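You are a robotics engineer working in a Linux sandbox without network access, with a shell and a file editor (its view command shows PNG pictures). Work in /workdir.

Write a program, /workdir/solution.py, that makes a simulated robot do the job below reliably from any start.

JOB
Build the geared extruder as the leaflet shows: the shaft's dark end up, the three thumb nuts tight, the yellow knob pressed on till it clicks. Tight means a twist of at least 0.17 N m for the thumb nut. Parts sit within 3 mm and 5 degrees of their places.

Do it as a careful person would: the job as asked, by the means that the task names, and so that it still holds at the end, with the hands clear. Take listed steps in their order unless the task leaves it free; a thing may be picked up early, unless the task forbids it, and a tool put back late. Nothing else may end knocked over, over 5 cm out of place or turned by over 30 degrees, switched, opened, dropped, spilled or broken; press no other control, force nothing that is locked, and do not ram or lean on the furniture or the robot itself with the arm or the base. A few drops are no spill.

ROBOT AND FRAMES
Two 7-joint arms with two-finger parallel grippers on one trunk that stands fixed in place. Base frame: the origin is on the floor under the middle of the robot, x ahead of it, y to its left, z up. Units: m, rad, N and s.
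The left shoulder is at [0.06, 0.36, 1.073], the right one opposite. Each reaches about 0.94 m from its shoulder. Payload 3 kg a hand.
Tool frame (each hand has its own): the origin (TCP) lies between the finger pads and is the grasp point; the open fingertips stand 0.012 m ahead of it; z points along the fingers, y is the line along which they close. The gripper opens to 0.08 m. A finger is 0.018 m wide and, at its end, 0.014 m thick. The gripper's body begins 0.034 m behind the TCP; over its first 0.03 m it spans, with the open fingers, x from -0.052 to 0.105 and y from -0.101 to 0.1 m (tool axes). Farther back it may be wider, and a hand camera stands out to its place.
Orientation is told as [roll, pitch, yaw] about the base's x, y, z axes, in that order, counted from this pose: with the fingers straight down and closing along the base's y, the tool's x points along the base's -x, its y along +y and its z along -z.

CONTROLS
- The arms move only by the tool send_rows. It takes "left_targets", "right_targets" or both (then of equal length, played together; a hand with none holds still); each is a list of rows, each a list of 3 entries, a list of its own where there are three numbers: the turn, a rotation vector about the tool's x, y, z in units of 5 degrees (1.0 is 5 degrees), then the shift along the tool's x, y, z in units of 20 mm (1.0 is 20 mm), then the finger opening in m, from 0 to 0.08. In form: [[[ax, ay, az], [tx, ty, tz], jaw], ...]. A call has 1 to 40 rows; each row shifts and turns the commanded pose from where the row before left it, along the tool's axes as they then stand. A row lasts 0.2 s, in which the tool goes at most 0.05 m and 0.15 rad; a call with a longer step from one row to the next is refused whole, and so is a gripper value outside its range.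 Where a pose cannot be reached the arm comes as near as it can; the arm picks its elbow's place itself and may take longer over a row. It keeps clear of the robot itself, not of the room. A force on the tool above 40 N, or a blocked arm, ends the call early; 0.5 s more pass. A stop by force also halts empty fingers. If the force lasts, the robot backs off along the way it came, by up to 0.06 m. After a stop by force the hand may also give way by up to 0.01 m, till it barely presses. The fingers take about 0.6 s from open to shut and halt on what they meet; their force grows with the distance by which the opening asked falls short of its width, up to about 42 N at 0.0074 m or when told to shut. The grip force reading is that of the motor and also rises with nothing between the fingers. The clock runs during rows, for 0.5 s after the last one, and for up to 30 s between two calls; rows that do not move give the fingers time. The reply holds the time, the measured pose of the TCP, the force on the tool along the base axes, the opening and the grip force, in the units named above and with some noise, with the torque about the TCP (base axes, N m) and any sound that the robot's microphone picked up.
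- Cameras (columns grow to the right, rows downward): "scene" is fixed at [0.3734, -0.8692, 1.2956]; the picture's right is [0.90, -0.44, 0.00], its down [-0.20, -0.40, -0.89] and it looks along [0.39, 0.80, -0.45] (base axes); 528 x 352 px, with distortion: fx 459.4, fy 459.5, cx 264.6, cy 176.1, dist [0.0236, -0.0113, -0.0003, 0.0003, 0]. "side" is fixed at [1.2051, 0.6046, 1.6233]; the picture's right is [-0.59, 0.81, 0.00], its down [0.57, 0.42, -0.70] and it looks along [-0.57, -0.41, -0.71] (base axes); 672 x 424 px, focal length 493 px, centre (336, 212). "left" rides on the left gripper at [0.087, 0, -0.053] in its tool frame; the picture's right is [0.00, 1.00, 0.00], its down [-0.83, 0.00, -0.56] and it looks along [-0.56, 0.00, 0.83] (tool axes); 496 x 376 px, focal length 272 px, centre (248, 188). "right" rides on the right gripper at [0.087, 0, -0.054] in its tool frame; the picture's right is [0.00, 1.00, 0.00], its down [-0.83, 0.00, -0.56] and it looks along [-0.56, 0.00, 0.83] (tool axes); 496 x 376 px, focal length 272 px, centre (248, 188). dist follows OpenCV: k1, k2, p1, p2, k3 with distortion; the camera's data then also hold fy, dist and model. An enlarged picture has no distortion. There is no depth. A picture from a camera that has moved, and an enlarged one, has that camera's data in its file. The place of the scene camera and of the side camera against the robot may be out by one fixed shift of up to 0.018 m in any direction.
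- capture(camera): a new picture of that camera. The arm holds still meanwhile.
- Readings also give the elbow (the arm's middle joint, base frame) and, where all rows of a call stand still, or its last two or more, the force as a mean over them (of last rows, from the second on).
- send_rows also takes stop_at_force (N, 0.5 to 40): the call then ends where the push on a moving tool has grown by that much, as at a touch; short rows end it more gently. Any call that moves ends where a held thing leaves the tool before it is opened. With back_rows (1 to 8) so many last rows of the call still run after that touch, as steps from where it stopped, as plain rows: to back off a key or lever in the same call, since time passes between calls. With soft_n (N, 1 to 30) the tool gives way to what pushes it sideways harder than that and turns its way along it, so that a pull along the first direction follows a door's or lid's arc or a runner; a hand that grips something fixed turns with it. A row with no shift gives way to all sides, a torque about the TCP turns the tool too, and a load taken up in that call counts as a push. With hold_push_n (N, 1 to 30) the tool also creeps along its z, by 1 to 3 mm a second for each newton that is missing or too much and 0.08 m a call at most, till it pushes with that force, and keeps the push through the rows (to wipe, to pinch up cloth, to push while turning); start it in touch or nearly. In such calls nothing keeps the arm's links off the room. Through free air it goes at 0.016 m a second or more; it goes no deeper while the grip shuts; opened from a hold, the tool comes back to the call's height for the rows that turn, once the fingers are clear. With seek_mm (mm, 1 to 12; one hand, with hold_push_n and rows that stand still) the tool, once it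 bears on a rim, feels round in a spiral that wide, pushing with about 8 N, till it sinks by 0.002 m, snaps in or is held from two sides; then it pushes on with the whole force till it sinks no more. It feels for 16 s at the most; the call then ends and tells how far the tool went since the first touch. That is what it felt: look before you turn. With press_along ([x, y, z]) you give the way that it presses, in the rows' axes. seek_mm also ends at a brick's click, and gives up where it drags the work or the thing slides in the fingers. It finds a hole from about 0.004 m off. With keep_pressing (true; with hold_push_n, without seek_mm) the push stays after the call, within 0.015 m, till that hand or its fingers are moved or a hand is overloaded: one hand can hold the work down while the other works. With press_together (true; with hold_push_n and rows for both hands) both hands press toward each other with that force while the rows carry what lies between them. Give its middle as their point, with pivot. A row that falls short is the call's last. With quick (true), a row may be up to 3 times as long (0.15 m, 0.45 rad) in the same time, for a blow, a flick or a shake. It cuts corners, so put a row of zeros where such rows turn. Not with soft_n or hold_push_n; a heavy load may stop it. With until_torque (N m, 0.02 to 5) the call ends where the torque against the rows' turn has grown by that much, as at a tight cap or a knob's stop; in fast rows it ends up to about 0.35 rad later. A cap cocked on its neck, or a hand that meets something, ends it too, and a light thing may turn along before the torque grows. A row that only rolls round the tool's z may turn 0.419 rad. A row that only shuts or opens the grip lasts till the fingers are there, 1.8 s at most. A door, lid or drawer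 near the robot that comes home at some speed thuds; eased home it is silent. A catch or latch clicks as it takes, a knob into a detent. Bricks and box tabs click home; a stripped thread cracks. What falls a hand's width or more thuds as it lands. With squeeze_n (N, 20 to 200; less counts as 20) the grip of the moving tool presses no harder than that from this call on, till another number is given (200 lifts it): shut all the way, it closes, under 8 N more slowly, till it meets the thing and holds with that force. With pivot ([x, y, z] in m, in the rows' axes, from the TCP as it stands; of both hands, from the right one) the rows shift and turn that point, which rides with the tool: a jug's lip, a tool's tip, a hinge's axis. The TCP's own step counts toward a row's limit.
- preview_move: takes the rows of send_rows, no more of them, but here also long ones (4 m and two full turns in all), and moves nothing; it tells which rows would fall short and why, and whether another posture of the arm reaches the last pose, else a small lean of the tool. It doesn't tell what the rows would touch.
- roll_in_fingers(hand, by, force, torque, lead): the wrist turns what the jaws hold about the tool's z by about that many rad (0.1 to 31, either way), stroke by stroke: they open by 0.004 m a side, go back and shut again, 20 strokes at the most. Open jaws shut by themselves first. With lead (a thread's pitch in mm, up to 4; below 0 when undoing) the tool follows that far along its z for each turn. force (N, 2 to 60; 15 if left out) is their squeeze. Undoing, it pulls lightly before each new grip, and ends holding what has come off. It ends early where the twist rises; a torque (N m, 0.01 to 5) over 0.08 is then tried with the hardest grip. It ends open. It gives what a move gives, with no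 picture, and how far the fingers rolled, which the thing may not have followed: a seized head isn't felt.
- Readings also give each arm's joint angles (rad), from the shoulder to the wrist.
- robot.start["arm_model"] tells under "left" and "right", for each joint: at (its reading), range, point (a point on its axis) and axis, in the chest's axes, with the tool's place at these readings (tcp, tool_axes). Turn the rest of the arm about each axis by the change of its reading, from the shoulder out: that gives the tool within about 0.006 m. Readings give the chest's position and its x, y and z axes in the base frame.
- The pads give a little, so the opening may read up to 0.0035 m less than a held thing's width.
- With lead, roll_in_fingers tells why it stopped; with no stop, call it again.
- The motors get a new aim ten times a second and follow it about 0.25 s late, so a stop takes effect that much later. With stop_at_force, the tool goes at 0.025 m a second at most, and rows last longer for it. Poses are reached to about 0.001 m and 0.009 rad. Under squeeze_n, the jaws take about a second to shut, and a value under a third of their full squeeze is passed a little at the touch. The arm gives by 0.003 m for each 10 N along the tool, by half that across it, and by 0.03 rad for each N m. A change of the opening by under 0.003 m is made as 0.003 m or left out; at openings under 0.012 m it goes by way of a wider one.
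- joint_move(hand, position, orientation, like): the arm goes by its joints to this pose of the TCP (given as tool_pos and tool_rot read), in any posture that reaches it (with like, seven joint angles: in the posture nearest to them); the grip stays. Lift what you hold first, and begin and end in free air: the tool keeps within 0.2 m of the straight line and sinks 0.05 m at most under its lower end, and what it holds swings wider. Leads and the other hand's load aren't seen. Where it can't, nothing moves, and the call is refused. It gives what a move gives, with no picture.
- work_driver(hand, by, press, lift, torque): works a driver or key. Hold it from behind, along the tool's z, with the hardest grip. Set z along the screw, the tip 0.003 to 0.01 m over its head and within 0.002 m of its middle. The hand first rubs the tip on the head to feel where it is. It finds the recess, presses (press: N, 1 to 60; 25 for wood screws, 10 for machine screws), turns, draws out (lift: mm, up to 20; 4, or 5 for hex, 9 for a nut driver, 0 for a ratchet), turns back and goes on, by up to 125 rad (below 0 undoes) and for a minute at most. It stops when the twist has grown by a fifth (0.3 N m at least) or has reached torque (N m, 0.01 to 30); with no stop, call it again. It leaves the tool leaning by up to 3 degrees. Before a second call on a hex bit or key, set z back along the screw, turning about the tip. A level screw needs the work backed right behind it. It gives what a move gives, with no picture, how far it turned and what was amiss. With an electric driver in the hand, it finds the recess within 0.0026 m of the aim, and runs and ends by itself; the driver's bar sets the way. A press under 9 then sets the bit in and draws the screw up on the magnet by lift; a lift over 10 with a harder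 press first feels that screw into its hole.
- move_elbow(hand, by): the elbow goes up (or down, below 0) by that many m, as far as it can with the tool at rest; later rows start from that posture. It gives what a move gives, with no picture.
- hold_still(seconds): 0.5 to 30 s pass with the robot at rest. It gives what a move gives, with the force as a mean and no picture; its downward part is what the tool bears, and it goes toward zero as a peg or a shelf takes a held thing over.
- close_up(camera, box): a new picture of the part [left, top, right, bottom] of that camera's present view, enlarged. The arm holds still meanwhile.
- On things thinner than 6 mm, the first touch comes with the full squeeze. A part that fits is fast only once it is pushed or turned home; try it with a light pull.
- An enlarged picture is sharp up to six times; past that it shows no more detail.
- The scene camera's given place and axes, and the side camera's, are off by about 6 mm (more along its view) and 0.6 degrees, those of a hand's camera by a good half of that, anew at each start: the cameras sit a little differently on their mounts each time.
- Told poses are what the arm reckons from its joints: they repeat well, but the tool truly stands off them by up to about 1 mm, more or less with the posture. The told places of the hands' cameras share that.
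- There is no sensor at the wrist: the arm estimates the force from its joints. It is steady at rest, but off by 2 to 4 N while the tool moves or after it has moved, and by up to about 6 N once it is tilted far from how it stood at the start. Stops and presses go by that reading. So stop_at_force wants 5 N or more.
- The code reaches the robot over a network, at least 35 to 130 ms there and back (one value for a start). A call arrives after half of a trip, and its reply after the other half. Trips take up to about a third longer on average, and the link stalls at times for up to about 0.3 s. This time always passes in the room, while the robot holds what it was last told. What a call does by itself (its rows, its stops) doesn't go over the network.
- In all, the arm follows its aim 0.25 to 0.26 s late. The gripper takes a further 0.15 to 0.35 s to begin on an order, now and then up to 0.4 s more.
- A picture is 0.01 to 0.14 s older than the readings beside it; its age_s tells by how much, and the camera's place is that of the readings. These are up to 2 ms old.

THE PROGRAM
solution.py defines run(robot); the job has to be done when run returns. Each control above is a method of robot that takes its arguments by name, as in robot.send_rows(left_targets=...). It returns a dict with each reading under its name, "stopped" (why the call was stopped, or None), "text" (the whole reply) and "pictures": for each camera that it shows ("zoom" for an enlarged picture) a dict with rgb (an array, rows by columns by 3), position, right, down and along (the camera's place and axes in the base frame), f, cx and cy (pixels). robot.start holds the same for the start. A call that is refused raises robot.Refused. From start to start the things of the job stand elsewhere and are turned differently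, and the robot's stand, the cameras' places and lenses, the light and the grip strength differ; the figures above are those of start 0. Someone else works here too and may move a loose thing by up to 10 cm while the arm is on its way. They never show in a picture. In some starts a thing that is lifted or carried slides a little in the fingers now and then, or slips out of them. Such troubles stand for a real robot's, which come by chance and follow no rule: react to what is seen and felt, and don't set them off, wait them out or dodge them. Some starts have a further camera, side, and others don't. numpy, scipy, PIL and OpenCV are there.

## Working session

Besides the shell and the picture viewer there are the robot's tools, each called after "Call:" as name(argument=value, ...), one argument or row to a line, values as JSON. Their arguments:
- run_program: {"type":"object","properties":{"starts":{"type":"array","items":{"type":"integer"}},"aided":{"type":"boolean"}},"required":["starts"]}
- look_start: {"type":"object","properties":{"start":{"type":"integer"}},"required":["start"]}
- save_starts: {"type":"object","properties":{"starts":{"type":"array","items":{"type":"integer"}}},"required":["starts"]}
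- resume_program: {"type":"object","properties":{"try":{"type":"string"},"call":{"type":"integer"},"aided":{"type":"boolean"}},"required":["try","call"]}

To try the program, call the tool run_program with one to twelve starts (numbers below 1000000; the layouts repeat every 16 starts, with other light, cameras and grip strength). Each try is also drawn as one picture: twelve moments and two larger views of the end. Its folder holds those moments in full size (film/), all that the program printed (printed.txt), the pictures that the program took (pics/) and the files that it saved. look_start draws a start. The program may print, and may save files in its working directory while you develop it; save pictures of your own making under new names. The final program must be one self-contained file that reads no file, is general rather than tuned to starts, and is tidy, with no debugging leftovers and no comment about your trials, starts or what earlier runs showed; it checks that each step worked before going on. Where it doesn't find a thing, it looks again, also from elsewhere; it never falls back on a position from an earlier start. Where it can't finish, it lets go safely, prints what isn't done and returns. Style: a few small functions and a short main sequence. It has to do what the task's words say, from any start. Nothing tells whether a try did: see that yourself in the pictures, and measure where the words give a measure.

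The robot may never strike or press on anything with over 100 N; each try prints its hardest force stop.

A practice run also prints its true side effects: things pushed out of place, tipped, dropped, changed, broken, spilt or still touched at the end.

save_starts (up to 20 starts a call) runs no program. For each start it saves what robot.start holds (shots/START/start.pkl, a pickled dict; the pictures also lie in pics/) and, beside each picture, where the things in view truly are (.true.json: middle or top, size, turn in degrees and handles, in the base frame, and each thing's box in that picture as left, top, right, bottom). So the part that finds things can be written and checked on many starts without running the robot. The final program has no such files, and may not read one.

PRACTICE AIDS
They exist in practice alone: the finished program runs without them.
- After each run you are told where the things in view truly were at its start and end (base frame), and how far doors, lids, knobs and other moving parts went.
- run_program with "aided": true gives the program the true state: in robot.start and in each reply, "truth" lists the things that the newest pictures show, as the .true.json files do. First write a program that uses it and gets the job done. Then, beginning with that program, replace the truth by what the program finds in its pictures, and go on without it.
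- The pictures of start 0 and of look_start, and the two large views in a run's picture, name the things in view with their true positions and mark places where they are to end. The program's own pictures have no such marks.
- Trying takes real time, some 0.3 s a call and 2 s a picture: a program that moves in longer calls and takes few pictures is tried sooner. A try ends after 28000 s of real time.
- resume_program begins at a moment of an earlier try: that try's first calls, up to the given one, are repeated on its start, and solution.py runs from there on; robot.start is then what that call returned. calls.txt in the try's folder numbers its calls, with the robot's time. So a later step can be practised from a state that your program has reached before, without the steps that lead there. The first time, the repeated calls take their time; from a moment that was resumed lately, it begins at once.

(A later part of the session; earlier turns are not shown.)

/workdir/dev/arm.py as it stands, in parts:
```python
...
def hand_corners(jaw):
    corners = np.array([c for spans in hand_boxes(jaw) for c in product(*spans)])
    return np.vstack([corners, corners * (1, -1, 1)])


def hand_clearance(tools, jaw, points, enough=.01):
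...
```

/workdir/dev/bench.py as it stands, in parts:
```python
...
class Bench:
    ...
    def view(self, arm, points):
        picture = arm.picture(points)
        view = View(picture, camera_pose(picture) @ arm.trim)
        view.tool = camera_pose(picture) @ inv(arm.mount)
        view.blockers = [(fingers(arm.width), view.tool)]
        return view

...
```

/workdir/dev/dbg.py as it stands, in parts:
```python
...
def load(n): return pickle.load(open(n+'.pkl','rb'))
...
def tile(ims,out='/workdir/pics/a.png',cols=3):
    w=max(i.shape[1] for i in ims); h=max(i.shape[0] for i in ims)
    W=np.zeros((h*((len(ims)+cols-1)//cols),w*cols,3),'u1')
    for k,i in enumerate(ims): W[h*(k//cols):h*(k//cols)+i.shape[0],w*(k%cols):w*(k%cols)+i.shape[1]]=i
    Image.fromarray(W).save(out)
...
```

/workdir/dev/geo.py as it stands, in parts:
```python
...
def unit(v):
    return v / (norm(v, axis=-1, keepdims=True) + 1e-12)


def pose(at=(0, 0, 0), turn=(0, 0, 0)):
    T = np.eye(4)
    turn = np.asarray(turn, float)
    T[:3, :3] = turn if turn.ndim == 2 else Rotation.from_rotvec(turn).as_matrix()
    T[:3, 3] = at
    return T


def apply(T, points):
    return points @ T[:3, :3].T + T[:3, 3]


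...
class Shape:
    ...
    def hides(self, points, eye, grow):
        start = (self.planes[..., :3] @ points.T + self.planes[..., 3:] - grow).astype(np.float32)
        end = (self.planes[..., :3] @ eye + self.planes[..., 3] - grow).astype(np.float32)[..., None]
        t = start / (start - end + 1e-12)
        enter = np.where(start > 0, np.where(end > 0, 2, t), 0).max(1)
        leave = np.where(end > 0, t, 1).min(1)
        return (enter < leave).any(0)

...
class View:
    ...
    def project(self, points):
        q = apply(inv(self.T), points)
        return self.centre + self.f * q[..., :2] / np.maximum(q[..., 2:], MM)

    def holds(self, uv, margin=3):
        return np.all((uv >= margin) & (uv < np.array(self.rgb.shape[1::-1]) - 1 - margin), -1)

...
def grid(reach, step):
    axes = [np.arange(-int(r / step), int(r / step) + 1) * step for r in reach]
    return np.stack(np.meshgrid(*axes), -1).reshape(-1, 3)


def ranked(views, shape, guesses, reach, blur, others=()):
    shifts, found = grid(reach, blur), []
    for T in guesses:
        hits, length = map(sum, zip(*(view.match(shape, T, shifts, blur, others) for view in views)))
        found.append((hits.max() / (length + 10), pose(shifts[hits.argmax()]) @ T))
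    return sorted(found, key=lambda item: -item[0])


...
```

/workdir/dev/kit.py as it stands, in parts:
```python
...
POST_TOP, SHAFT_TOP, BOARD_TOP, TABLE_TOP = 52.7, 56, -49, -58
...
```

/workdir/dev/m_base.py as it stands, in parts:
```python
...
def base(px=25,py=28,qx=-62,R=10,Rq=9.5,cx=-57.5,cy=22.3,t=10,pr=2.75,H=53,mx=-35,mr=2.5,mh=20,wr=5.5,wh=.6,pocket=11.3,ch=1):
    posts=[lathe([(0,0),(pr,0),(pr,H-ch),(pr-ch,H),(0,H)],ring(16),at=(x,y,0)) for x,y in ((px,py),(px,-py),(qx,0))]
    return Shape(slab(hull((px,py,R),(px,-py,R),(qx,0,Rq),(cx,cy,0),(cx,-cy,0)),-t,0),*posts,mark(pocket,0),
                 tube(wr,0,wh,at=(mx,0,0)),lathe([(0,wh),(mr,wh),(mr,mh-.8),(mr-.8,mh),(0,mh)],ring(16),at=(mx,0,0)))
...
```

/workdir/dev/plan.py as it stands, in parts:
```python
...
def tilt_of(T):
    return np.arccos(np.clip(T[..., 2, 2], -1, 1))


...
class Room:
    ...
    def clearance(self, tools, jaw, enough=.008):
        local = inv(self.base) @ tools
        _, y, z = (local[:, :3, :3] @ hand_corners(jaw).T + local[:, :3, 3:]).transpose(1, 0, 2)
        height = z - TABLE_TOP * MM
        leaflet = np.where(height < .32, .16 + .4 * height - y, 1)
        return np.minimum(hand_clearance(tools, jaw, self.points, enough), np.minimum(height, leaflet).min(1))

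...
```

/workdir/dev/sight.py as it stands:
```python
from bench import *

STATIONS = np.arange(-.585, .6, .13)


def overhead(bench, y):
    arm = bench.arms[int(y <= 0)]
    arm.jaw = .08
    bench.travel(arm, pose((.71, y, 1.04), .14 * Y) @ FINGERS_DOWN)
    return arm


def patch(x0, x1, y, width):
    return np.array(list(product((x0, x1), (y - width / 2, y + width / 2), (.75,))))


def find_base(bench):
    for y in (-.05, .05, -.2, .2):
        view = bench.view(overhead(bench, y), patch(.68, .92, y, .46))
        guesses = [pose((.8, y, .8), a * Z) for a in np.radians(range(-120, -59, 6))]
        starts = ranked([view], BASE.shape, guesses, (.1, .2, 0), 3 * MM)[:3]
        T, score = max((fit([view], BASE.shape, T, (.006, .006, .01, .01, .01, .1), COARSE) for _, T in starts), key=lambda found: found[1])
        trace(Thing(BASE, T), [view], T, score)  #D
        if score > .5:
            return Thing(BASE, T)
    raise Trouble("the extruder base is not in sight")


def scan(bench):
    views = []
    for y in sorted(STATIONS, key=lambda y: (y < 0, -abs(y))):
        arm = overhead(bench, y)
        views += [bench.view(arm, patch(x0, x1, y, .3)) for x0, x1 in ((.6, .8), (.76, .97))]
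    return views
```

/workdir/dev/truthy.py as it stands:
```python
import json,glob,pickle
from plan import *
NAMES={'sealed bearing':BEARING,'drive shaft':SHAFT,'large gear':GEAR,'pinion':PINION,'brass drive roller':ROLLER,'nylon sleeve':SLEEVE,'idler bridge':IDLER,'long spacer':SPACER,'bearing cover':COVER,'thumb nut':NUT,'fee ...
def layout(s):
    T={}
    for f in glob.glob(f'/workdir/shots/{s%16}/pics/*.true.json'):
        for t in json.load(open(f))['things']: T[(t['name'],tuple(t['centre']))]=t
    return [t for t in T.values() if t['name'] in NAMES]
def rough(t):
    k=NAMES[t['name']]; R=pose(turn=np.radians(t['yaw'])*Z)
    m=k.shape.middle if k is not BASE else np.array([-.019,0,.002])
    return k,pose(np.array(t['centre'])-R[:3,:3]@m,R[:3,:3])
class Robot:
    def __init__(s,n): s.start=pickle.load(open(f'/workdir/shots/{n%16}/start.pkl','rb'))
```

```bash
cd /workdir; cat > dev/t_table.py <<'E'
from truthy import *
import sys
for s in range(16):
    L=layout(s); cov=[t for t in L if t['name']=='bearing cover'][0]; y0=cov['centre'][1]+.228
    out=[]
    for t in L:
        if t['name'] in ('sealed bearing','drive shaft','nylon sleeve','bearing cover','extruder base'): 
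            if t['tilt']>1: out.append('!!'+t['name'])
            continue
        c=t['centre']; out.append('%s(%d,%d,%d t%d)'%(t['name'].split()[-1][:4],round((y0-c[1])*1e3),round((c[0]-.795)*1e3),round((c[2]-.74)*1e3),t['tilt']))
    print(s,'y0 %.3f'%y0,' '.join(out))
E
cd dev; python t_table.py; cat ../runs/028_start0/log.txt | cut -c1-200; tail -3 ../runs/028_start0/calls.txt | cut -c1-200
```

```text
0 y0 0.004 gear(-238,20,20 t7) pini(-190,-88,18 t0) roll(-339,9,14 t0) brid(-95,16,27 t0) spac(176,-67,27 t0) nut(363,-116,7 t0) nut(350,20,16 t0) nut(414,139,7 t0) knob(122,-114,11 t59)
1 y0 -0.096 gear(-226,50,20 t7) pini(-80,-80,18 t0) roll(-282,-137,6 t0) brid(146,-127,12 t50) spac(-25,-91,27 t0) nut(404,-48,7 t0) nut(296,123,16 t0) nut(296,-139,7 t0) knob(46,-102,17 t0)
2 y0 -0.096 gear(-168,24,20 t6) pini(-235,-93,18 t0) roll(-306,-140,6 t0) brid(184,-114,16 t49) spac(150,-95,27 t0) nut(394,55,7 t0) nut(400,-64,7 t0) nut(318,100,16 t0) knob(239,-31,17 t0)
3 y0 0.104 gear(-164,46,17 t0) pini(-103,15,18 t0) roll(-298,-102,14 t0) brid(127,-108,16 t49) spac(24,-91,27 t0) nut(406,-119,7 t0) nut(396,-52,7 t180) nut(351,67,16 t0) knob(225,-86,17 t0)
4 y0 -0.096 gear(-116,-115,15 t14) pini(47,-102,18 t0) roll(-360,6,6 t0) brid(124,-10,27 t0) spac(101,-91,27 t0) nut(409,-84,7 t0) nut(290,-32,16 t0) nut(332,-50,16 t0) knob(227,-96,17 t0)
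5 y0 0.004 gear(-206,25,23 t0) pini(85,-134,9 t104) roll(-350,-164,6 t0) brid(-5,-101,16 t49) spac(127,-3,27 t0) nut(369,100,9 t41) nut(280,-89,16 t0) nut(403,-22,7 t0) knob(227,-45,17 t0)
6 y0 0.004 gear(-237,55,17 t0) pini(-107,-97,18 t0) roll(-274,-39,14 t0) brid(-19,-126,14 t74) spac(201,-133,6 t90) nut(297,-113,11 t58) nut(301,-30,16 t0) nut(366,-52,11 t62) knob(180,-98,17 t0)
7 y0 0.004 gear(-206,25,23 t0) pini(51,-93,18 t0) roll(-272,-137,6 t0) brid(252,-96,27 t0) spac(-85,-77,27 t0) nut(319,119,16 t0) nut(354,-86,16 t0) nut(400,-133,7 t0) knob(138,0,17 t0)
8 y0 -0.096 gear(-206,25,23 t0) pini(-83,-30,18 t0) roll(-311,-134,5 t180) brid(124,-10,27 t0) spac(-34,-71,27 t0) nut(394,-14,7 t0) nut(286,-102,16 t0) nut(338,-142,7 t0) knob(239,-96,17 t0)
9 y0 0.004 gear(-206,25,23 t0) pini(-60,-78,18 t0) roll(-328,-36,14 t0) brid(138,-50,27 t0) spac(194,-50,27 t0) nut(391,86,7 t0) nut(368,-42,9 t16) nut(305,140,7 t0) knob(254,-62,17 t0)
10 y0 -0.046 gear(0,-100,17 t0) pini(-188,5,18 t0) roll(-304,-89,14 t0) brid(118,-103,27 t0) spac(197,-21,27 t0) nut(391,-2,7 t0) nut(367,71,9 t16) nut(310,-70,16 t0) knob(256,-25,17 t0)
11 y0 -0.046 gear(-134,51,17 t0) pini(46,-135,9 t105) roll(-251,-3,14 t0) brid(-29,-119,16 t49) spac(261,-99,27 t0) nut(397,-2,7 t0) nut(315,-100,16 t0) nut(321,-49,16 t0) knob(243,-54,17 t0)
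12 y0 0.004 gear(0,-99,17 t0) pini(-153,-132,9 t103) roll(-327,5,14 t0) brid(248,-55,27 t0) spac(131,30,27 t0) nut(397,50,7 t0) nut(297,-127,7 t0) nut(284,115,16 t0) knob(153,-83,17 t0)
13 y0 0.054 gear(-166,30,17 t0) pini(14,-137,9 t106) roll(-254,-139,6 t0) brid(87,-97,27 t0) spac(203,-94,27 t0) nut(372,128,10 t47) nut(312,-32,16 t0) nut(309,134,9 t17) knob(264,-91,17 t0)
14 y0 0.004 gear(-168,12,17 t0) pini(-6,-103,18 t0) roll(-392,60,6 t0) brid(124,-10,27 t0) spac(169,-33,27 t0) nut(355,-88,16 t0) nut(297,-139,7 t0) nut(382,132,7 t0) knob(73,-122,11 t54)
15 y0 -0.096 gear(18,-104,17 t0) pini(-104,-101,18 t0) roll(-409,-36,6 t0) brid(242,-97,27 t0) spac(119,-125,6 t90) nut(351,0,16 t0) nut(368,-92,9 t16) nut(345,-139,7 t0) knob(186,-41,18 t7)
22:14:17
    f001_base score 0.77 moved [0. 0. 0.] turned [-0. -0. -0.] at [789.6 -19.4 801.5] tilt 0.5
    f002_base score 0.69 moved [0.7  5.08 2.8 ] turned [ 0.5 -0.6  0.1] at [790.3 -14.4 804.3] tilt 0.5
    f003_base score 0.76 moved [ 2.68 -2.58 -0.49] turned [ 0.1 -0.4  0.1] at [792.3 -22.  801. ] tilt 0.2
    f004_base score 0.43 moved [10.07  6.27 -1.88] turned [-2.6 -3.5  1.6] at [799.7 -13.2 799.6] tilt 3.9
    f005_base score 0.29 moved [ 8.37  5.88 -7.66] turned [ 0.2 -3.1  0.1] at [798.  -13.6 793.8] tilt 2.6
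    f006_base score 0.73 moved [ 6.52 10.92  2.28] turned [ 0.2 -0.7  0. ] at [796.1  -8.5 803.8] tilt 0.2
  calibration right [4.96 2.01 6.39] [-0.19 -0.03  0.05] base [ 5.61  4.78 -3.8 ] [ 0.22 -0.54  0.04] rms [0.08 0.05 0.19 0.09 0.03 0.05]
    f007_base score 0.81 moved [-3.   -2.1  -5.66] turned [-0.3  0.1 -0.1] at [792.2 -16.8 792. ] tilt 0.2
    f008_base score 0.80 moved [-1.26 -4.51 -5.25] turned [-0.4 -0.1  0. ] at [793.9 -19.2 792.5] tilt 0.3
    f009_base score 0.82 moved [ 1.62 -2.02 -5.85] turned [-0.4 -0.3 -0.3] at [796.8 -16.7 791.9] tilt 0.3
    f010_base score 0.87 moved [ 4.52 -1.79 -3.84] turned [ 0.  -0.1  0.1] at [799.7 -16.5 793.9] tilt 0.3
    f011_base score 0.82 moved [-2.52 -2.72 -6.09] turned [-0.3  0.2 -0.2] at [792.7 -17.4 791.6] tilt 0.2
  calibration left [-0.97 -1.01 -5.68] [ 0.   -0.27 -0.03] base [-0.38 -1.43 -0.22] [-0.2  -0.03 -0.09] rms [0.09 0.14 0.14 0.08 0.05 0.05]
22:14:43
== checkpoint 0 call 54 t 60
22:15:09 3.064795169
52 60.3 s send_rows
53 60.3 s close_up
54 60.4 s close_up
```

View /workdir/start0/pics/000_side.png

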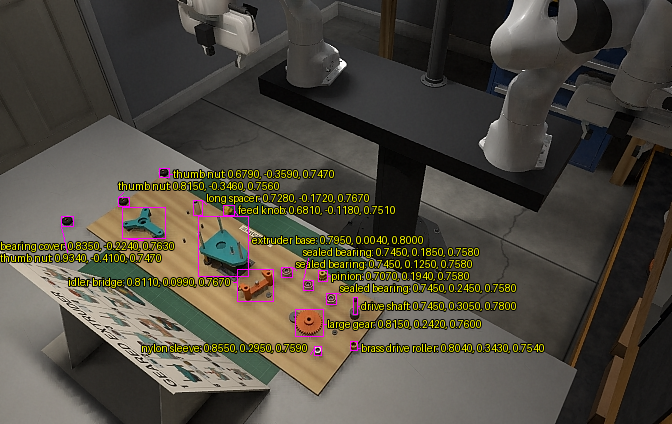

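```bash
cd /workdir; python - <<'E'
import re
p='dev/sight.py'; s=open(p).read()
s=s.replace("STATIONS = np.arange(-.585, .6, .13)","STATIONS = np.arange(-.455, .46, .13)")
s=s.replace("for y in sorted(STATIONS, key=lambda y: (y < 0, -abs(y))):","for y in sorted(STATIONS + bench.base.T[1, 3], key=lambda y: (y < 0, -abs(y))):")
open(p,'w').write(s)
p='dev/plan.py'; s=open(p).read()
s=s.replace("""        _, y, z = (local[:, :3, :3] @ hand_corners(jaw).T + local[:, :3, 3:]).transpose(1, 0, 2)
        height = z - TABLE_TOP * MM
        leaflet = np.where(height < .32, .16 + .4 * height - y, 1)
        return np.minimum(hand_clearance(tools, jaw, self.points, enough), np.minimum(height, leaflet).min(1))""","""        x, y, z = (local[:, :3, :3] @ hand_corners(jaw).T + local[:, :3, 3:]).transpose(1, 0, 2)
        height = z - TABLE_TOP * MM
        leaflet = np.where(height < .32, .16 + .4 * height - y, 1)
        return np.minimum(hand_clearance(tools, jaw, self.points, enough), np.min([height, leaflet, .65 - abs(x)], (0, 2)))""")
open(p,'w').write(s)
E
cat dev/ortho.py
```

```text
from dbg import *
from arm import *
def ortho(d,z=.749,x=(.56,1.02),y=(-.58,.58),res=.0006,names=None):
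    xs=np.arange(x[1],x[0],-res); ys=np.arange(y[1],y[0],-res); P=np.stack([*np.meshgrid(xs,ys,indexing='ij'),np.full((len(xs),len(ys)),z)],-1)
    out=np.zeros((len(xs),len(ys),3),'u1'); best=np.full(out.shape[:2],-1.)
    for n in names or [f's{i}' for i in range(10)]:
        c=load(d+'/'+n); v=View(c,camT(c)); uv=v.project(P).astype('f4'); m=np.minimum(uv,np.array(v.rgb.shape[1::-1])-uv).min(-1)
        k=(m>best)&(m>0); out[k]=cv2.remap(v.rgb,uv,None,cv2.INTER_LINEAR)[k]; best[k]=m[k]
    return out
if __name__=='__main__':
    import sys
    tile([ortho('/workdir/runs/'+a) for a in sys.argv[1:]],cols=1)
```

Call:
run_program(
  starts=[8,10,14,15,17,18,20],
)

```text
start 8: the program ran to its end; ended at 60 s after 49 calls; force stops 0; side effects: none; picture: runs/029_start8/film.png
truly, at the start (base frame, m): sealed bearing middle [0.745, 0.025, 0.758], turned -90.0 degrees; sealed bearing middle [0.745, 0.085, 0.758], turned -90.0 degrees; sealed bearing middle [0.745, 0.145, 0.758], turned -90.0 degrees; drive shaft middle [0.745, 0.205, 0.78], turned -90.0 degrees; large gear middle [0.82, 0.11, 0.763], turned -90.0 degrees; pinion middle [0.765, -0.013, 0.758], turned -134.0 degrees; brass drive roller middle [0.661, 0.215, 0.745], turned 50.0 degrees; nylon sleeve middle [0.855, 0.195, 0.759], turned -90.0 degrees; idler bridge middle [0.785, -0.22, 0.767], turned -90.0 degrees; long spacer middle [0.724, -0.062, 0.767], turned -96.0 degrees; bearing cover middle [0.835, -0.324, 0.763], turned -90.0 degrees; thumb nut middle [0.781, -0.49, 0.747], turned 74.0 degrees; thumb nut middle [0.693, -0.382, 0.756], turned -107.0 degrees; thumb nut middle [0.653, -0.434, 0.747], turned -63.0 degrees; feed knob middle [0.699, -0.335, 0.757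], turned -25.0 degrees; extruder base middle [0.795, -0.096, 0.8], turned -90.0 degrees
truly, at the end (base frame, m): sealed bearing middle [0.745, 0.025, 0.758], turned -90.0 degrees; sealed bearing middle [0.745, 0.085, 0.758], turned -90.0 degrees; sealed bearing middle [0.745, 0.145, 0.758], turned -90.0 degrees; drive shaft middle [0.745, 0.205, 0.78], turned -90.0 degrees; large gear middle [0.82, 0.11, 0.763], turned -90.0 degrees; pinion middle [0.765, -0.013, 0.758], turned -134.0 degrees; brass drive roller middle [0.661, 0.215, 0.745], turned 50.0 degrees; nylon sleeve middle [0.855, 0.195, 0.759], turned -90.0 degrees; idler bridge middle [0.785, -0.22, 0.767], turned -90.0 degrees; long spacer middle [0.724, -0.062, 0.767], turned -96.0 degrees; bearing cover middle [0.835, -0.324, 0.763], turned -90.0 degrees; thumb nut middle [0.781, -0.49, 0.747], turned 74.0 degrees; thumb nut middle [0.693, -0.382, 0.756], turned -107.0 degrees; thumb nut middle [0.653, -0.434, 0.747], turned -63.0 degrees; feed knob middle [0.699, -0.335, 0.757], turned -25.0 degrees; extruder base middle [0.795, -0.096, 0.8], turned -90.0 degrees

start 10: the program ran to its end; ended at 60 s after 49 calls; force stops 0; side effects: none; picture: runs/029_start10/film.png
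truly, at the start (base frame, m): sealed bearing middle [0.745, 0.075, 0.758], turned -90.0 degrees; sealed bearing middle [0.745, 0.135, 0.758], turned -90.0 degrees; sealed bearing middle [0.745, 0.195, 0.758], turned -90.0 degrees; drive shaft middle [0.745, 0.255, 0.78], turned -90.0 degrees; large gear middle [0.695, -0.046, 0.757], turned 84.0 degrees; pinion middle [0.8, 0.142, 0.758], turned 72.0 degrees; brass drive roller middle [0.706, 0.258, 0.754], turned -112.0 degrees; nylon sleeve middle [0.855, 0.245, 0.759], turned -90.0 degrees; idler bridge middle [0.692, -0.164, 0.767], turned -8.0 degrees; long spacer middle [0.774, -0.243, 0.767], turned 71.0 degrees; bearing cover middle [0.835, -0.274, 0.763], turned -90.0 degrees; thumb nut middle [0.793, -0.437, 0.747], turned -127.0 degrees; thumb nut middle [0.866, -0.413, 0.749], turned -102.0 degrees; thumb nut middle [0.725, -0.356, 0.756], turned 118.0 degrees; feed knob middle [0.77, -0.302, 0.757], turned -93.0 degrees
truly, at the end (base frame, m): sealed bearing middle [0.745, 0.075, 0.758], turned -90.0 degrees; sealed bearing middle [0.745, 0.135, 0.758], turned -90.0 degrees; sealed bearing middle [0.745, 0.195, 0.758], turned -90.0 degrees; drive shaft middle [0.745, 0.255, 0.78], turned -90.0 degrees; large gear middle [0.695, -0.046, 0.757], turned 84.0 degrees; pinion middle [0.8, 0.142, 0.758], turned 72.0 degrees; brass drive roller middle [0.706, 0.258, 0.754], turned -112.0 degrees; nylon sleeve middle [0.855, 0.245, 0.759], turned -90.0 degrees; idler bridge middle [0.692, -0.164, 0.767], turned -8.0 degrees; long spacer middle [0.774, -0.243, 0.767], turned 71.0 degrees; bearing cover middle [0.835, -0.274, 0.763], turned -90.0 degrees; thumb nut middle [0.793, -0.437, 0.747], turned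 -127.0 degrees; thumb nut middle [0.866, -0.413, 0.749], turned -102.0 degrees; thumb nut middle [0.725, -0.356, 0.756], turned 118.0 degrees; feed knob middle [0.77, -0.302, 0.757], turned -93.0 degrees; extruder base middle [0.795, -0.046, 0.8], turned -90.0 degrees

start 14: the program ran to its end; ended at 60 s after 49 calls; force stops 0; side effects: none; picture: runs/029_start14/film.png
truly, at the start (base frame, m): sealed bearing middle [0.745, 0.125, 0.758], turned -90.0 degrees; sealed bearing middle [0.745, 0.185, 0.758], turned -90.0 degrees; sealed bearing middle [0.745, 0.245, 0.758], turned -90.0 degrees; drive shaft middle [0.745, 0.305, 0.78], turned -90.0 degrees; large gear middle [0.807, 0.172, 0.757], turned -172.0 degrees; pinion middle [0.692, 0.01, 0.758], turned -38.0 degrees; brass drive roller middle [0.855, 0.396, 0.746], turned -30.0 degrees; nylon sleeve middle [0.855, 0.295, 0.759], turned -90.0 degrees; idler bridge middle [0.785, -0.12, 0.767], turned -90.0 degrees; long spacer middle [0.762, -0.165, 0.767], turned -30.0 degrees; bearing cover middle [0.835, -0.224, 0.763], turned -90.0 degrees; thumb nut middle [0.707, -0.351, 0.756], turned 162.0 degrees; thumb nut middle [0.656, -0.293, 0.747], turned -118.0 degrees; thumb nut middle [0.927, -0.378, 0.747], turned -26.0 degrees; feed knob middle [0.673, -0.069, 0.751], turned 165.0 degrees
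truly, at the end (base frame, m): sealed bearing middle [0.745, 0.125, 0.758], turned -90.0 degrees; sealed bearing middle [0.745, 0.185, 0.758], turned -90.0 degrees; sealed bearing middle [0.745, 0.245, 0.758], turned -90.0 degrees; drive shaft middle [0.745, 0.305, 0.78], turned -90.0 degrees; large gear middle [0.807, 0.172, 0.757], turned -172.0 degrees; pinion middle [0.692, 0.01, 0.758], turned -38.0 degrees; brass drive roller middle [0.855, 0.396, 0.746], turned -30.0 degrees; nylon sleeve middle [0.855, 0.295, 0.759], turned -90.0 degrees; idler bridge middle [0.785, -0.12, 0.767], turned -90.0 degrees; long spacer middle [0.762, -0.165, 0.767], turned -30.0 degrees; bearing cover middle [0.835, -0.224, 0.763], turned -90.0 degrees; thumb nut middle [0.707, -0.351, 0.756], turned 162.0 degrees; thumb nut middle [0.656, -0.293, 0.747], turned -118.0 degrees; thumb nut middle [0.927, -0.378, 0.747], turned -26.0 degrees; feed knob middle [0.673, -0.069, 0.751], turned 165.0 degrees; extruder base middle [0.795, 0.004, 0.8], turned -90.0 degrees

start 15: the program ran to its end; ended at 62 s after 49 calls; force stops 0; side effects: none; picture: runs/029_start15/film.png
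truly, at the start (base frame, m): sealed bearing middle [0.745, 0.025, 0.758], turned -90.0 degrees; sealed bearing middle [0.745, 0.085, 0.758], turned -90.0 degrees; sealed bearing middle [0.745, 0.145, 0.758], turned -90.0 degrees; drive shaft middle [0.745, 0.205, 0.78], turned -90.0 degrees; large gear middle [0.691, -0.114, 0.757], turned -29.0 degrees; pinion middle [0.694, 0.008, 0.758], turned -115.0 degrees; brass drive roller middle [0.759, 0.313, 0.746], turned 65.0 degrees; nylon sleeve middle [0.855, 0.195, 0.759], turned -90.0 degrees; idler bridge middle [0.698, -0.338, 0.767], turned 10.0 degrees; long spacer middle [0.67, -0.215, 0.746], turned 94.0 degrees; bearing cover middle [0.835, -0.324, 0.763], turned -90.0 degrees; thumb nut middle [0.795, -0.447, 0.756], turned 178.0 degrees; thumb nut middle [0.703, -0.464, 0.749], turned 85.0 degrees; thumb nut middle [0.656, -0.441, 0.747], turned -114.0 degrees; feed knob middle [0.754, -0.282, 0.758], turned 55.0 degrees; extruder base middle [0.795, -0.096, 0.8], turned -90.0 degrees
truly, at the end (base frame, m): sealed bearing middle [0.745, 0.025, 0.758], turned -90.0 degrees; sealed bearing middle [0.745, 0.085, 0.758], turned -90.0 degrees; sealed bearing middle [0.745, 0.145, 0.758], turned -90.0 degrees; drive shaft middle [0.745, 0.205, 0.78], turned -90.0 degrees; large gear middle [0.691, -0.114, 0.757], turned -29.0 degrees; pinion middle [0.694, 0.008, 0.758], turned -115.0 degrees; brass drive roller middle [0.759, 0.313, 0.746], turned 65.0 degrees; nylon sleeve middle [0.855, 0.195, 0.759], turned -90.0 degrees; idler bridge middle [0.698, -0.338, 0.767], turned 10.0 degrees; long spacer middle [0.67, -0.215, 0.746], turned 94.0 degrees; bearing cover middle [0.835, -0.324, 0.763],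 turned -90.0 degrees; thumb nut middle [0.795, -0.447, 0.756], turned 178.0 degrees; thumb nut middle [0.703, -0.464, 0.749], turned 85.0 degrees; thumb nut middle [0.656, -0.441, 0.747], turned -114.0 degrees; feed knob middle [0.754, -0.282, 0.758], turned 55.0 degrees; extruder base middle [0.795, -0.096, 0.8], turned -90.0 degrees

start 17: the program ran to its end; ended at 64 s after 49 calls; force stops 0; side effects: none; picture: runs/029_start17/film.png
truly, at the start (base frame, m): sealed bearing middle [0.745, 0.025, 0.758], turned -90.0 degrees; sealed bearing middle [0.745, 0.085, 0.758], turned -90.0 degrees; sealed bearing middle [0.745, 0.145, 0.758], turned -90.0 degrees; drive shaft middle [0.745, 0.205, 0.78], turned -90.0 degrees; large gear middle [0.845, 0.13, 0.76], turned -141.0 degrees; pinion middle [0.715, -0.016, 0.758], turned -158.0 degrees; brass drive roller middle [0.658, 0.186, 0.746], turned 81.0 degrees; nylon sleeve middle [0.855, 0.195, 0.759], turned -90.0 degrees; idler bridge middle [0.668, -0.242, 0.752], turned 0.0 degrees; long spacer middle [0.704, -0.071, 0.767], turned 148.0 degrees; bearing cover middle [0.835, -0.324, 0.763], turned -90.0 degrees; thumb nut middle [0.747, -0.5, 0.747], turned -145.0 degrees; thumb nut middle [0.918, -0.392, 0.756], turned -128.0 degrees; thumb nut middle [0.656, -0.392, 0.747], turned -95.0 degrees; feed knob middle [0.693, -0.142, 0.757], turned -79.0 degrees; extruder base middle [0.795, -0.096, 0.8], turned -90.0 degrees
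truly, at the end (base frame, m): sealed bearing middle [0.745, 0.025, 0.758], turned -90.0 degrees; sealed bearing middle [0.745, 0.085, 0.758], turned -90.0 degrees; sealed bearing middle [0.745, 0.145, 0.758], turned -90.0 degrees; drive shaft middle [0.745, 0.205, 0.78], turned -90.0 degrees; large gear middle [0.845, 0.13, 0.76], turned -141.0 degrees; pinion middle [0.715, -0.016, 0.758], turned -158.0 degrees; brass drive roller middle [0.658, 0.186, 0.746], turned 81.0 degrees; nylon sleeve middle [0.855, 0.195, 0.759], turned -90.0 degrees; idler bridge middle [0.668, -0.242, 0.752], turned 0.0 degrees; long spacer middle [0.704, -0.071, 0.767], turned 148.0 degrees; bearing cover middle [0.835, -0.324, 0.763], turned -90.0 degrees; thumb nut middle [0.747, -0.5, 0.747], turned -145.0 degrees; thumb nut middle [0.918, -0.392, 0.756], turned -128.0 degrees; thumb nut middle [0.656, -0.392, 0.747], turned -95.0 degrees; feed knob middle [0.693, -0.142, 0.757], turned -79.0 degrees; extruder base middle [0.795, -0.096, 0.8], turned -90.0 degrees

start 18: the program ran to its end; ended at 64 s after 49 calls; force stops 0; side effects: none; picture: runs/029_start18/film.png
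truly, at the start (base frame, m): sealed bearing middle [0.745, 0.025, 0.758], turned -90.0 degrees; sealed bearing middle [0.745, 0.085, 0.758], turned -90.0 degrees; sealed bearing middle [0.745, 0.145, 0.758], turned -90.0 degrees; drive shaft middle [0.745, 0.205, 0.78], turned -90.0 degrees; large gear middle [0.819, 0.072, 0.76], turned 116.0 degrees; pinion middle [0.702, 0.139, 0.758], turned -37.0 degrees; brass drive roller middle [0.655, 0.21, 0.746], turned -24.0 degrees; nylon sleeve middle [0.855, 0.195, 0.759], turned -90.0 degrees; idler bridge middle [0.681, -0.28, 0.756], turned -99.0 degrees; long spacer middle [0.7, -0.246, 0.767], turned -114.0 degrees; bearing cover middle [0.835, -0.324, 0.763], turned -90.0 degrees; thumb nut middle [0.85, -0.49, 0.747], turned -2.0 degrees; thumb nut middle [0.731, -0.496, 0.747], turned -137.0 degrees; thumb nut middle [0.895, -0.414, 0.756], turned 14.0 degrees; feed knob middle [0.764, -0.335, 0.757], turned -15.0 degrees; extruder base middle [0.795, -0.096, 0.8], turned -90.0 degrees
truly, at the end (base frame, m): sealed bearing middle [0.745, 0.025, 0.758], turned -90.0 degrees; sealed bearing middle [0.745, 0.085, 0.758], turned -90.0 degrees; sealed bearing middle [0.745, 0.145, 0.758], turned -90.0 degrees; drive shaft middle [0.745, 0.205, 0.78], turned -90.0 degrees; large gear middle [0.819, 0.072, 0.76], turned 116.0 degrees; pinion middle [0.702, 0.139, 0.758], turned -37.0 degrees; brass drive roller middle [0.655, 0.21, 0.746], turned -24.0 degrees; nylon sleeve middle [0.855, 0.195, 0.759], turned -90.0 degrees; idler bridge middle [0.681, -0.28, 0.756], turned -99.0 degrees; long spacer middle [0.7, -0.246, 0.767], turned -114.0 degrees; bearing cover middle [0.835, -0.324, 0.763], turned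 -90.0 degrees; thumb nut middle [0.85, -0.49, 0.747], turned -2.0 degrees; thumb nut middle [0.731, -0.496, 0.747], turned -137.0 degrees; thumb nut middle [0.895, -0.414, 0.756], turned 14.0 degrees; feed knob middle [0.764, -0.335, 0.757], turned -15.0 degrees; extruder base middle [0.795, -0.096, 0.8], turned -90.0 degrees

start 20: the program ran to its end; ended at 60 s after 49 calls; force stops 0; side effects: none; picture: runs/029_start20/film.png
truly, at the start (base frame, m): sealed bearing middle [0.745, 0.025, 0.758], turned -90.0 degrees; sealed bearing middle [0.745, 0.085, 0.758], turned -90.0 degrees; sealed bearing middle [0.745, 0.145, 0.758], turned -90.0 degrees; drive shaft middle [0.745, 0.205, 0.78], turned -90.0 degrees; large gear middle [0.68, 0.02, 0.755], turned 19.0 degrees; pinion middle [0.693, -0.143, 0.758], turned -84.0 degrees; brass drive roller middle [0.801, 0.264, 0.746], turned -123.0 degrees; nylon sleeve middle [0.855, 0.195, 0.759], turned -90.0 degrees; idler bridge middle [0.785, -0.22, 0.767], turned -90.0 degrees; long spacer middle [0.704, -0.197, 0.767], turned -159.0 degrees; bearing cover middle [0.835, -0.324, 0.763], turned -90.0 degrees; thumb nut middle [0.711, -0.505, 0.747], turned -22.0 degrees; thumb nut middle [0.763, -0.386, 0.756], turned -123.0 degrees; thumb nut middle [0.745, -0.428, 0.756], turned -174.0 degrees; feed knob middle [0.699, -0.323, 0.757], turned 57.0 degrees; extruder base middle [0.795, -0.096, 0.8], turned -90.0 degrees
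truly, at the end (base frame, m): sealed bearing middle [0.745, 0.025, 0.758], turned -90.0 degrees; sealed bearing middle [0.745, 0.085, 0.758], turned -90.0 degrees; sealed bearing middle [0.745, 0.145, 0.758], turned -90.0 degrees; drive shaft middle [0.745, 0.205, 0.78], turned -90.0 degrees; large gear middle [0.68, 0.02, 0.755], turned 19.0 degrees; pinion middle [0.693, -0.143, 0.758], turned -84.0 degrees; brass drive roller middle [0.801, 0.264, 0.746], turned -123.0 degrees; nylon sleeve middle [0.855, 0.195, 0.759], turned -90.0 degrees; idler bridge middle [0.785, -0.22, 0.767], turned -90.0 degrees; long spacer middle [0.704, -0.197, 0.767], turned -159.0 degrees; bearing cover middle [0.835, -0.324, 0.763], turned -90.0 degrees; thumb nut middle [0.711, -0.505, 0.747], turned -22.0 degrees; thumb nut middle [0.763, -0.386, 0.756], turned -123.0 degrees; thumb nut middle [0.745, -0.428, 0.756], turned -174.0 degrees; feed knob middle [0.699, -0.323, 0.757], turned 57.0 degrees; extruder base middle [0.795, -0.096, 0.8], turned -90.0 degrees
```

```bash
cd /workdir/dev; cat > t_scan.py <<'E'
import sys,time,glob
from dbg import *
from work import *
from truthy import *
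np.set_printoptions(precision=1,suppress=True,linewidth=170)
def scan_of(s):
    s={1:17,2:18,4:20}.get(s,s)
    c=pickle.load(open(sorted(glob.glob('/workdir/runs/*_start%d/scan.pkl'%s))[-1],'rb'))
    return c['base'],[v for v in map(unpack,c['views']) if abs(v.T[1,3]-c['base'][1,3])<.53]
def mosaic(base,views,res=.0006,z=.749):
    xs=np.arange(.98,.59,-res); ys=np.arange(base[1,3]+.47,base[1,3]-.47,-res); P=np.stack([*np.meshgrid(xs,ys,indexing='ij'),np.full((len(xs),len(ys)),z)],-1)
    out=np.zeros((len(xs),len(ys),3),'u1'); best=np.full(out.shape[:2],-1.)
    for v in views:
        uv=v.project(P).astype('f4'); m=np.minimum(uv,np.array(v.rgb.shape[1::-1])-uv).min(-1)
        k=(m>best)&(m>0); out[k]=cv2.remap(v.rgb,uv,None,cv2.INTER_LINEAR)[k]; best[k]=m[k]
    return out
if __name__=='__main__':
    tile([mosaic(*scan_of(int(s))) for s in sys.argv[1:]],cols=1)
E
python t_scan.py 5 15
```

```text
(no output)
```

View /workdir/pics/a.png

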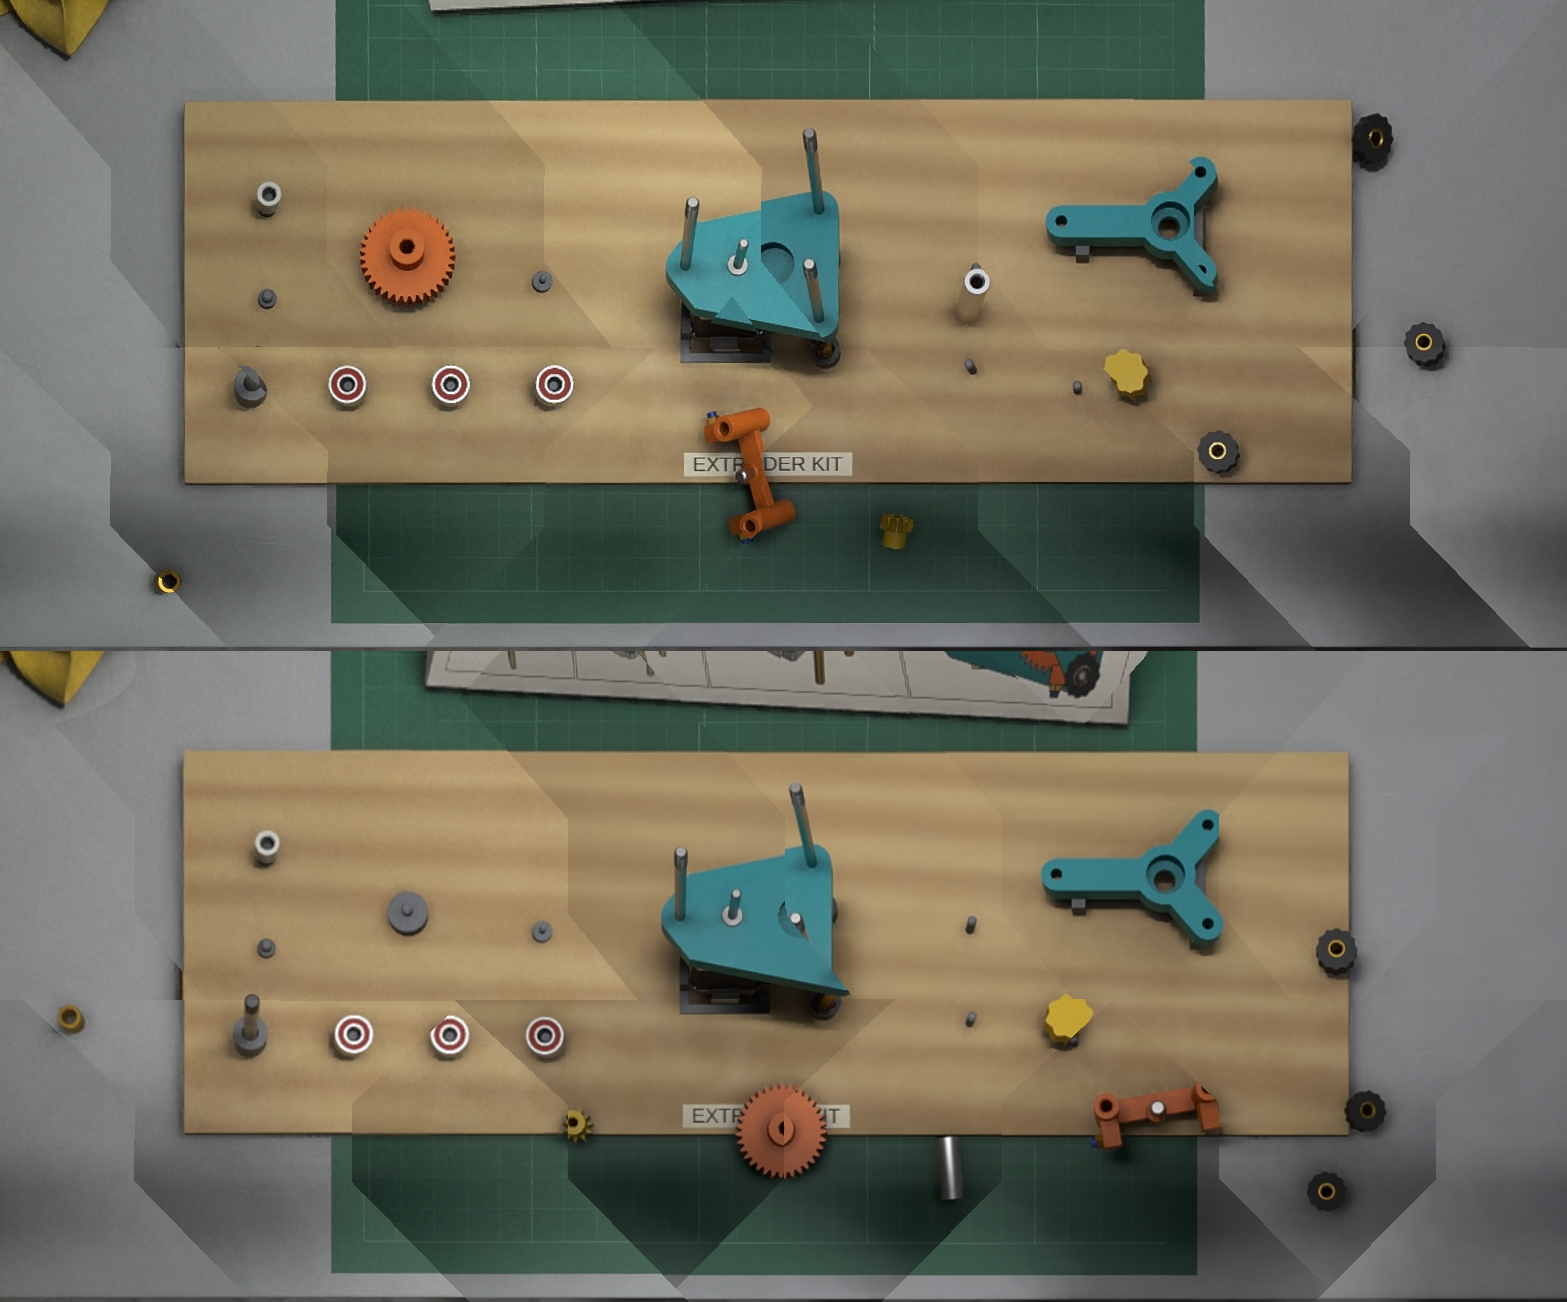

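```bash
cd /workdir/dev; cat > t_pose.py <<'E'
from t_scan import *
def attitudes(kind):
    tilts = range(0, 91 if kind.reversible else 181 if len(kind.spins) > 1 else 360, 15)
    return [pose(turn=h * Z) @ pose(turn=np.radians(t) * Y) for t in tilts
            for h in np.linspace(0, 2 * np.pi, 24 if len(kind.spins) == 1 else max(1, round(24 * np.sin(np.radians(t)))), endpoint=False)]
def tint_of(view,shape,T):
    eye=view.T[:3,3]; middle=apply(T,shape.middle)
    pts=middle+unit(middle-eye)*shape.radius+grid((shape.radius,shape.radius,0),shape.radius/12)@view.T[:3,:3].T
    uv=view.project(pts); k=shape.hides(apply(inv(T),pts),apply(inv(T),eye),-.7*MM)&view.holds(uv)
    u,v=np.rint(uv[k]).astype(int).T
    return view.log[v,u]
out={}
for s in map(int,sys.argv[1:]):
    base,views=scan_of(s); ims=[]; out[s]=[]
    for t in layout(s):
        kind=NAMES[t['name']]
        if kind is BASE: continue
        t0=time.time(); spot=np.array(t['centre'])
        vs=sorted([v for v in views if v.holds(v.project(spot),20)],key=lambda v:norm(v.T[:2,3]-spot[:2]))[:4]
        G=[pose(spot)@A@pose(-kind.shape.middle) for A in attitudes(kind) if abs(np.degrees(tilt_of(A))-min(t['tilt'],180-t['tilt'] if kind.reversible else 999))<12]
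        r=ranked(vs,kind.shape,G,(.006,.006,.004),1.5*MM); t1=time.time()
        T,sc=max((fit(vs,kind.shape,T@ph,(.004,.2),FINE[:-3]) for _,T in r[:2] for ph in kind.phases),key=lambda f:f[1])
        c=np.median(np.vstack([tint_of(v,kind.shape,T) for v in vs]),0)
        out[s].append((kind.name,T,sc,c))
        print(s,'%-13s'%kind.name,len(vs),len(G),'rank %.2f fit %.2f'%(r[0][0],sc),'d',(apply(T,kind.shape.middle)-spot)/MM,'tilt %d/%d'%(np.degrees(tilt_of(T)),t['tilt']),'low %.1f'%((apply(T,kind.cloud)[:,2].min()-.74)/MM),'tint %.2f %.2f %.2f'%(c[0]-c[1],c[1]-c[2],c[1]),'%.1f ms/view/guess, fit %.1fs'%((t1-t0)*1e3/len(G)/len(vs),time.time()-t1))
    pickle.dump(out[s],open('/tmp/ref%d.pkl'%s,'wb'))
E
python t_pose.py 5 6
```

```text
5 bearing       4 1 rank 0.85 fit 0.86 d [ 0.8  0.3 -0.2] tilt 1/0 low 13.9 tint 0.35 0.05 4.71 6.0 ms/view/guess, fit 0.1s
5 bearing       4 1 rank 0.82 fit 0.86 d [ 0.8  0.4 -0.2] tilt 2/0 low 13.9 tint 0.36 0.09 4.68 3.4 ms/view/guess, fit 0.1s
5 bearing       4 1 rank 0.85 fit 0.86 d [0.3 0.3 0.5] tilt 2/0 low 14.6 tint 0.35 0.07 4.64 3.9 ms/view/guess, fit 0.1s
5 shaft         4 1 rank 0.48 fit 0.70 d [-0.   0.4  0.2] tilt 0/0 low 9.7 tint 0.08 0.15 4.46 2.7 ms/view/guess, fit 0.0s
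5 large gear    2 1 rank 0.14 fit 0.74 d [0.  0.7 0.4] tilt 0/0 low 15.3 tint 0.52 0.48 4.76 5.4 ms/view/guess, fit 0.3s
5 pinion        3 23 rank 0.38 fit 0.67 d [ 0.4 -0.5 -1.8] tilt 100/104 low -1.9 tint 0.18 0.97 4.67 1.3 ms/view/guess, fit 0.4s
5 brass roller  2 1 rank 0.86 fit 0.73 d [ 0.5 -0.  -2. ] tilt 1/0 low -0.1 tint 0.18 0.50 4.34 4.4 ms/view/guess, fit 0.0s
5 nylon sleeve  2 1 rank 0.65 fit 0.66 d [-0.3  0.5  0.2] tilt 5/0 low 16.2 tint 0.08 0.11 4.70 2.2 ms/view/guess, fit 0.0s
5 idler bridge  2 96 rank 0.39 fit 0.71 d [ 0.9  0.4 -2. ] tilt 48/49 low -2.5 tint 0.58 0.66 4.39 4.5 ms/view/guess, fit 0.2s
5 long spacer   4 1 rank 0.64 fit 0.67 d [ 0.  -0.8 -0.2] tilt 4/0 low 9.7 tint 0.16 0.28 4.79 4.0 ms/view/guess, fit 0.0s
5 cover         2 24 rank 0.84 fit 0.87 d [ 1.1 -0.9  0.2] tilt 0/0 low 18.4 tint -0.65 -0.06 4.95 2.4 ms/view/guess, fit 0.1s
5 thumb nut     2 29 rank 0.59 fit 0.68 d [ 0.2 -1.3  1. ] tilt 38/41 low 1.0 tint 0.01 0.01 3.86 1.1 ms/view/guess, fit 0.2s
5 thumb nut     2 1 rank 0.65 fit 0.83 d [ 0.8 -0.9 -0.1] tilt 0/0 low 10.5 tint 0.09 0.04 4.21 5.7 ms/view/guess, fit 0.1s
5 thumb nut     4 1 rank 0.67 fit 0.78 d [ 0.1 -0.5  0.4] tilt 0/0 low 2.1 tint 0.01 0.01 4.19 3.2 ms/view/guess, fit 0.2s
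5 knob          4 1 rank 0.58 fit 0.78 d [ 1.1 -0.8  0.5] tilt 1/0 low 10.4 tint 0.15 0.73 5.14 2.6 ms/view/guess, fit 0.2s
6 bearing       4 1 rank 0.83 fit 0.74 d [ 0.9 -0.3 -0.4] tilt 5/0 low 13.0 tint 0.26 0.06 4.85 5.2 ms/view/guess, fit 0.1s
6 bearing       4 1 rank 0.84 fit 0.78 d [ 1.2 -0.1 -1.1] tilt 5/0 low 12.5 tint 0.32 0.07 4.74 2.8 ms/view/guess, fit 0.1s
6 bearing       4 1 rank 0.86 fit 0.75 d [ 1.2 -0.1 -1.3] tilt 8/0 low 11.7 tint 0.28 0.07 4.82 4.3 ms/view/guess, fit 0.1s
6 shaft         4 1 rank 0.48 fit 0.66 d [ 1.   0.3 -1.8] tilt 0/0 low 7.8 tint 0.13 0.21 4.40 2.8 ms/view/guess, fit 0.0s
6 large gear    2 1 rank 0.11 fit 0.64 d [ 0.9 -0.  -2.1] tilt 0/0 low 6.8 tint 0.59 0.59 4.76 7.2 ms/view/guess, fit 0.3s
6 pinion        2 1 rank 0.33 fit 0.62 d [ 0.7 -0.1 -1.4] tilt 0/0 low 7.5 tint 0.20 0.65 4.71 3.9 ms/view/guess, fit 0.1s
6 brass roller  4 1 rank 0.79 fit 0.72 d [ 0.9  0.4 -1.7] tilt 2/0 low 8.1 tint 0.27 0.72 4.58 1.4 ms/view/guess, fit 0.0s
6 nylon sleeve  2 1 rank 0.66 fit 0.60 d [ 1.1  0.1 -1.7] tilt 0/0 low 14.8 tint 0.07 0.11 4.93 2.3 ms/view/guess, fit 0.0s
6 idler bridge  2 48 rank 0.44 fit 0.65 d [-0.5  0.6 -0.8] tilt 74/74 low -1.1 tint 0.62 0.64 4.39 4.8 ms/view/guess, fit 0.2s
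6 long spacer   3 24 rank 0.51 fit 0.50 d [-0.  -1.4 -2.5] tilt 89/90 low -3.5 tint 0.06 0.08 4.63 1.1 ms/view/guess, fit 0.1s
6 cover         2 24 rank 0.85 fit 0.84 d [-0.4 -0.2 -0.2] tilt 0/0 low 18.0 tint -0.57 0.03 5.05 2.4 ms/view/guess, fit 0.1s
6 thumb nut     2 21 rank 0.61 fit 0.72 d [-0.3  0.1 -0.4] tilt 58/58 low -0.6 tint 0.08 0.09 3.75 1.1 ms/view/guess, fit 0.2s
6 thumb nut     4 1 rank 0.68 fit 0.79 d [-0.6 -0.3 -0.4] tilt 0/0 low 10.2 tint 0.10 0.10 4.39 2.1 ms/view/guess, fit 0.2s
6 thumb nut     4 21 rank 0.54 fit 0.73 d [-0.7 -0.1 -0.2] tilt 62/62 low -0.6 tint 0.09 0.12 3.91 1.1 ms/view/guess, fit 0.4s
6 knob          3 1 rank 0.36 fit 0.74 d [-0.2  0.1  0.8] tilt 4/0 low 10.3 tint 0.22 0.78 5.14 2.5 ms/view/guess, fit 0.1s
```

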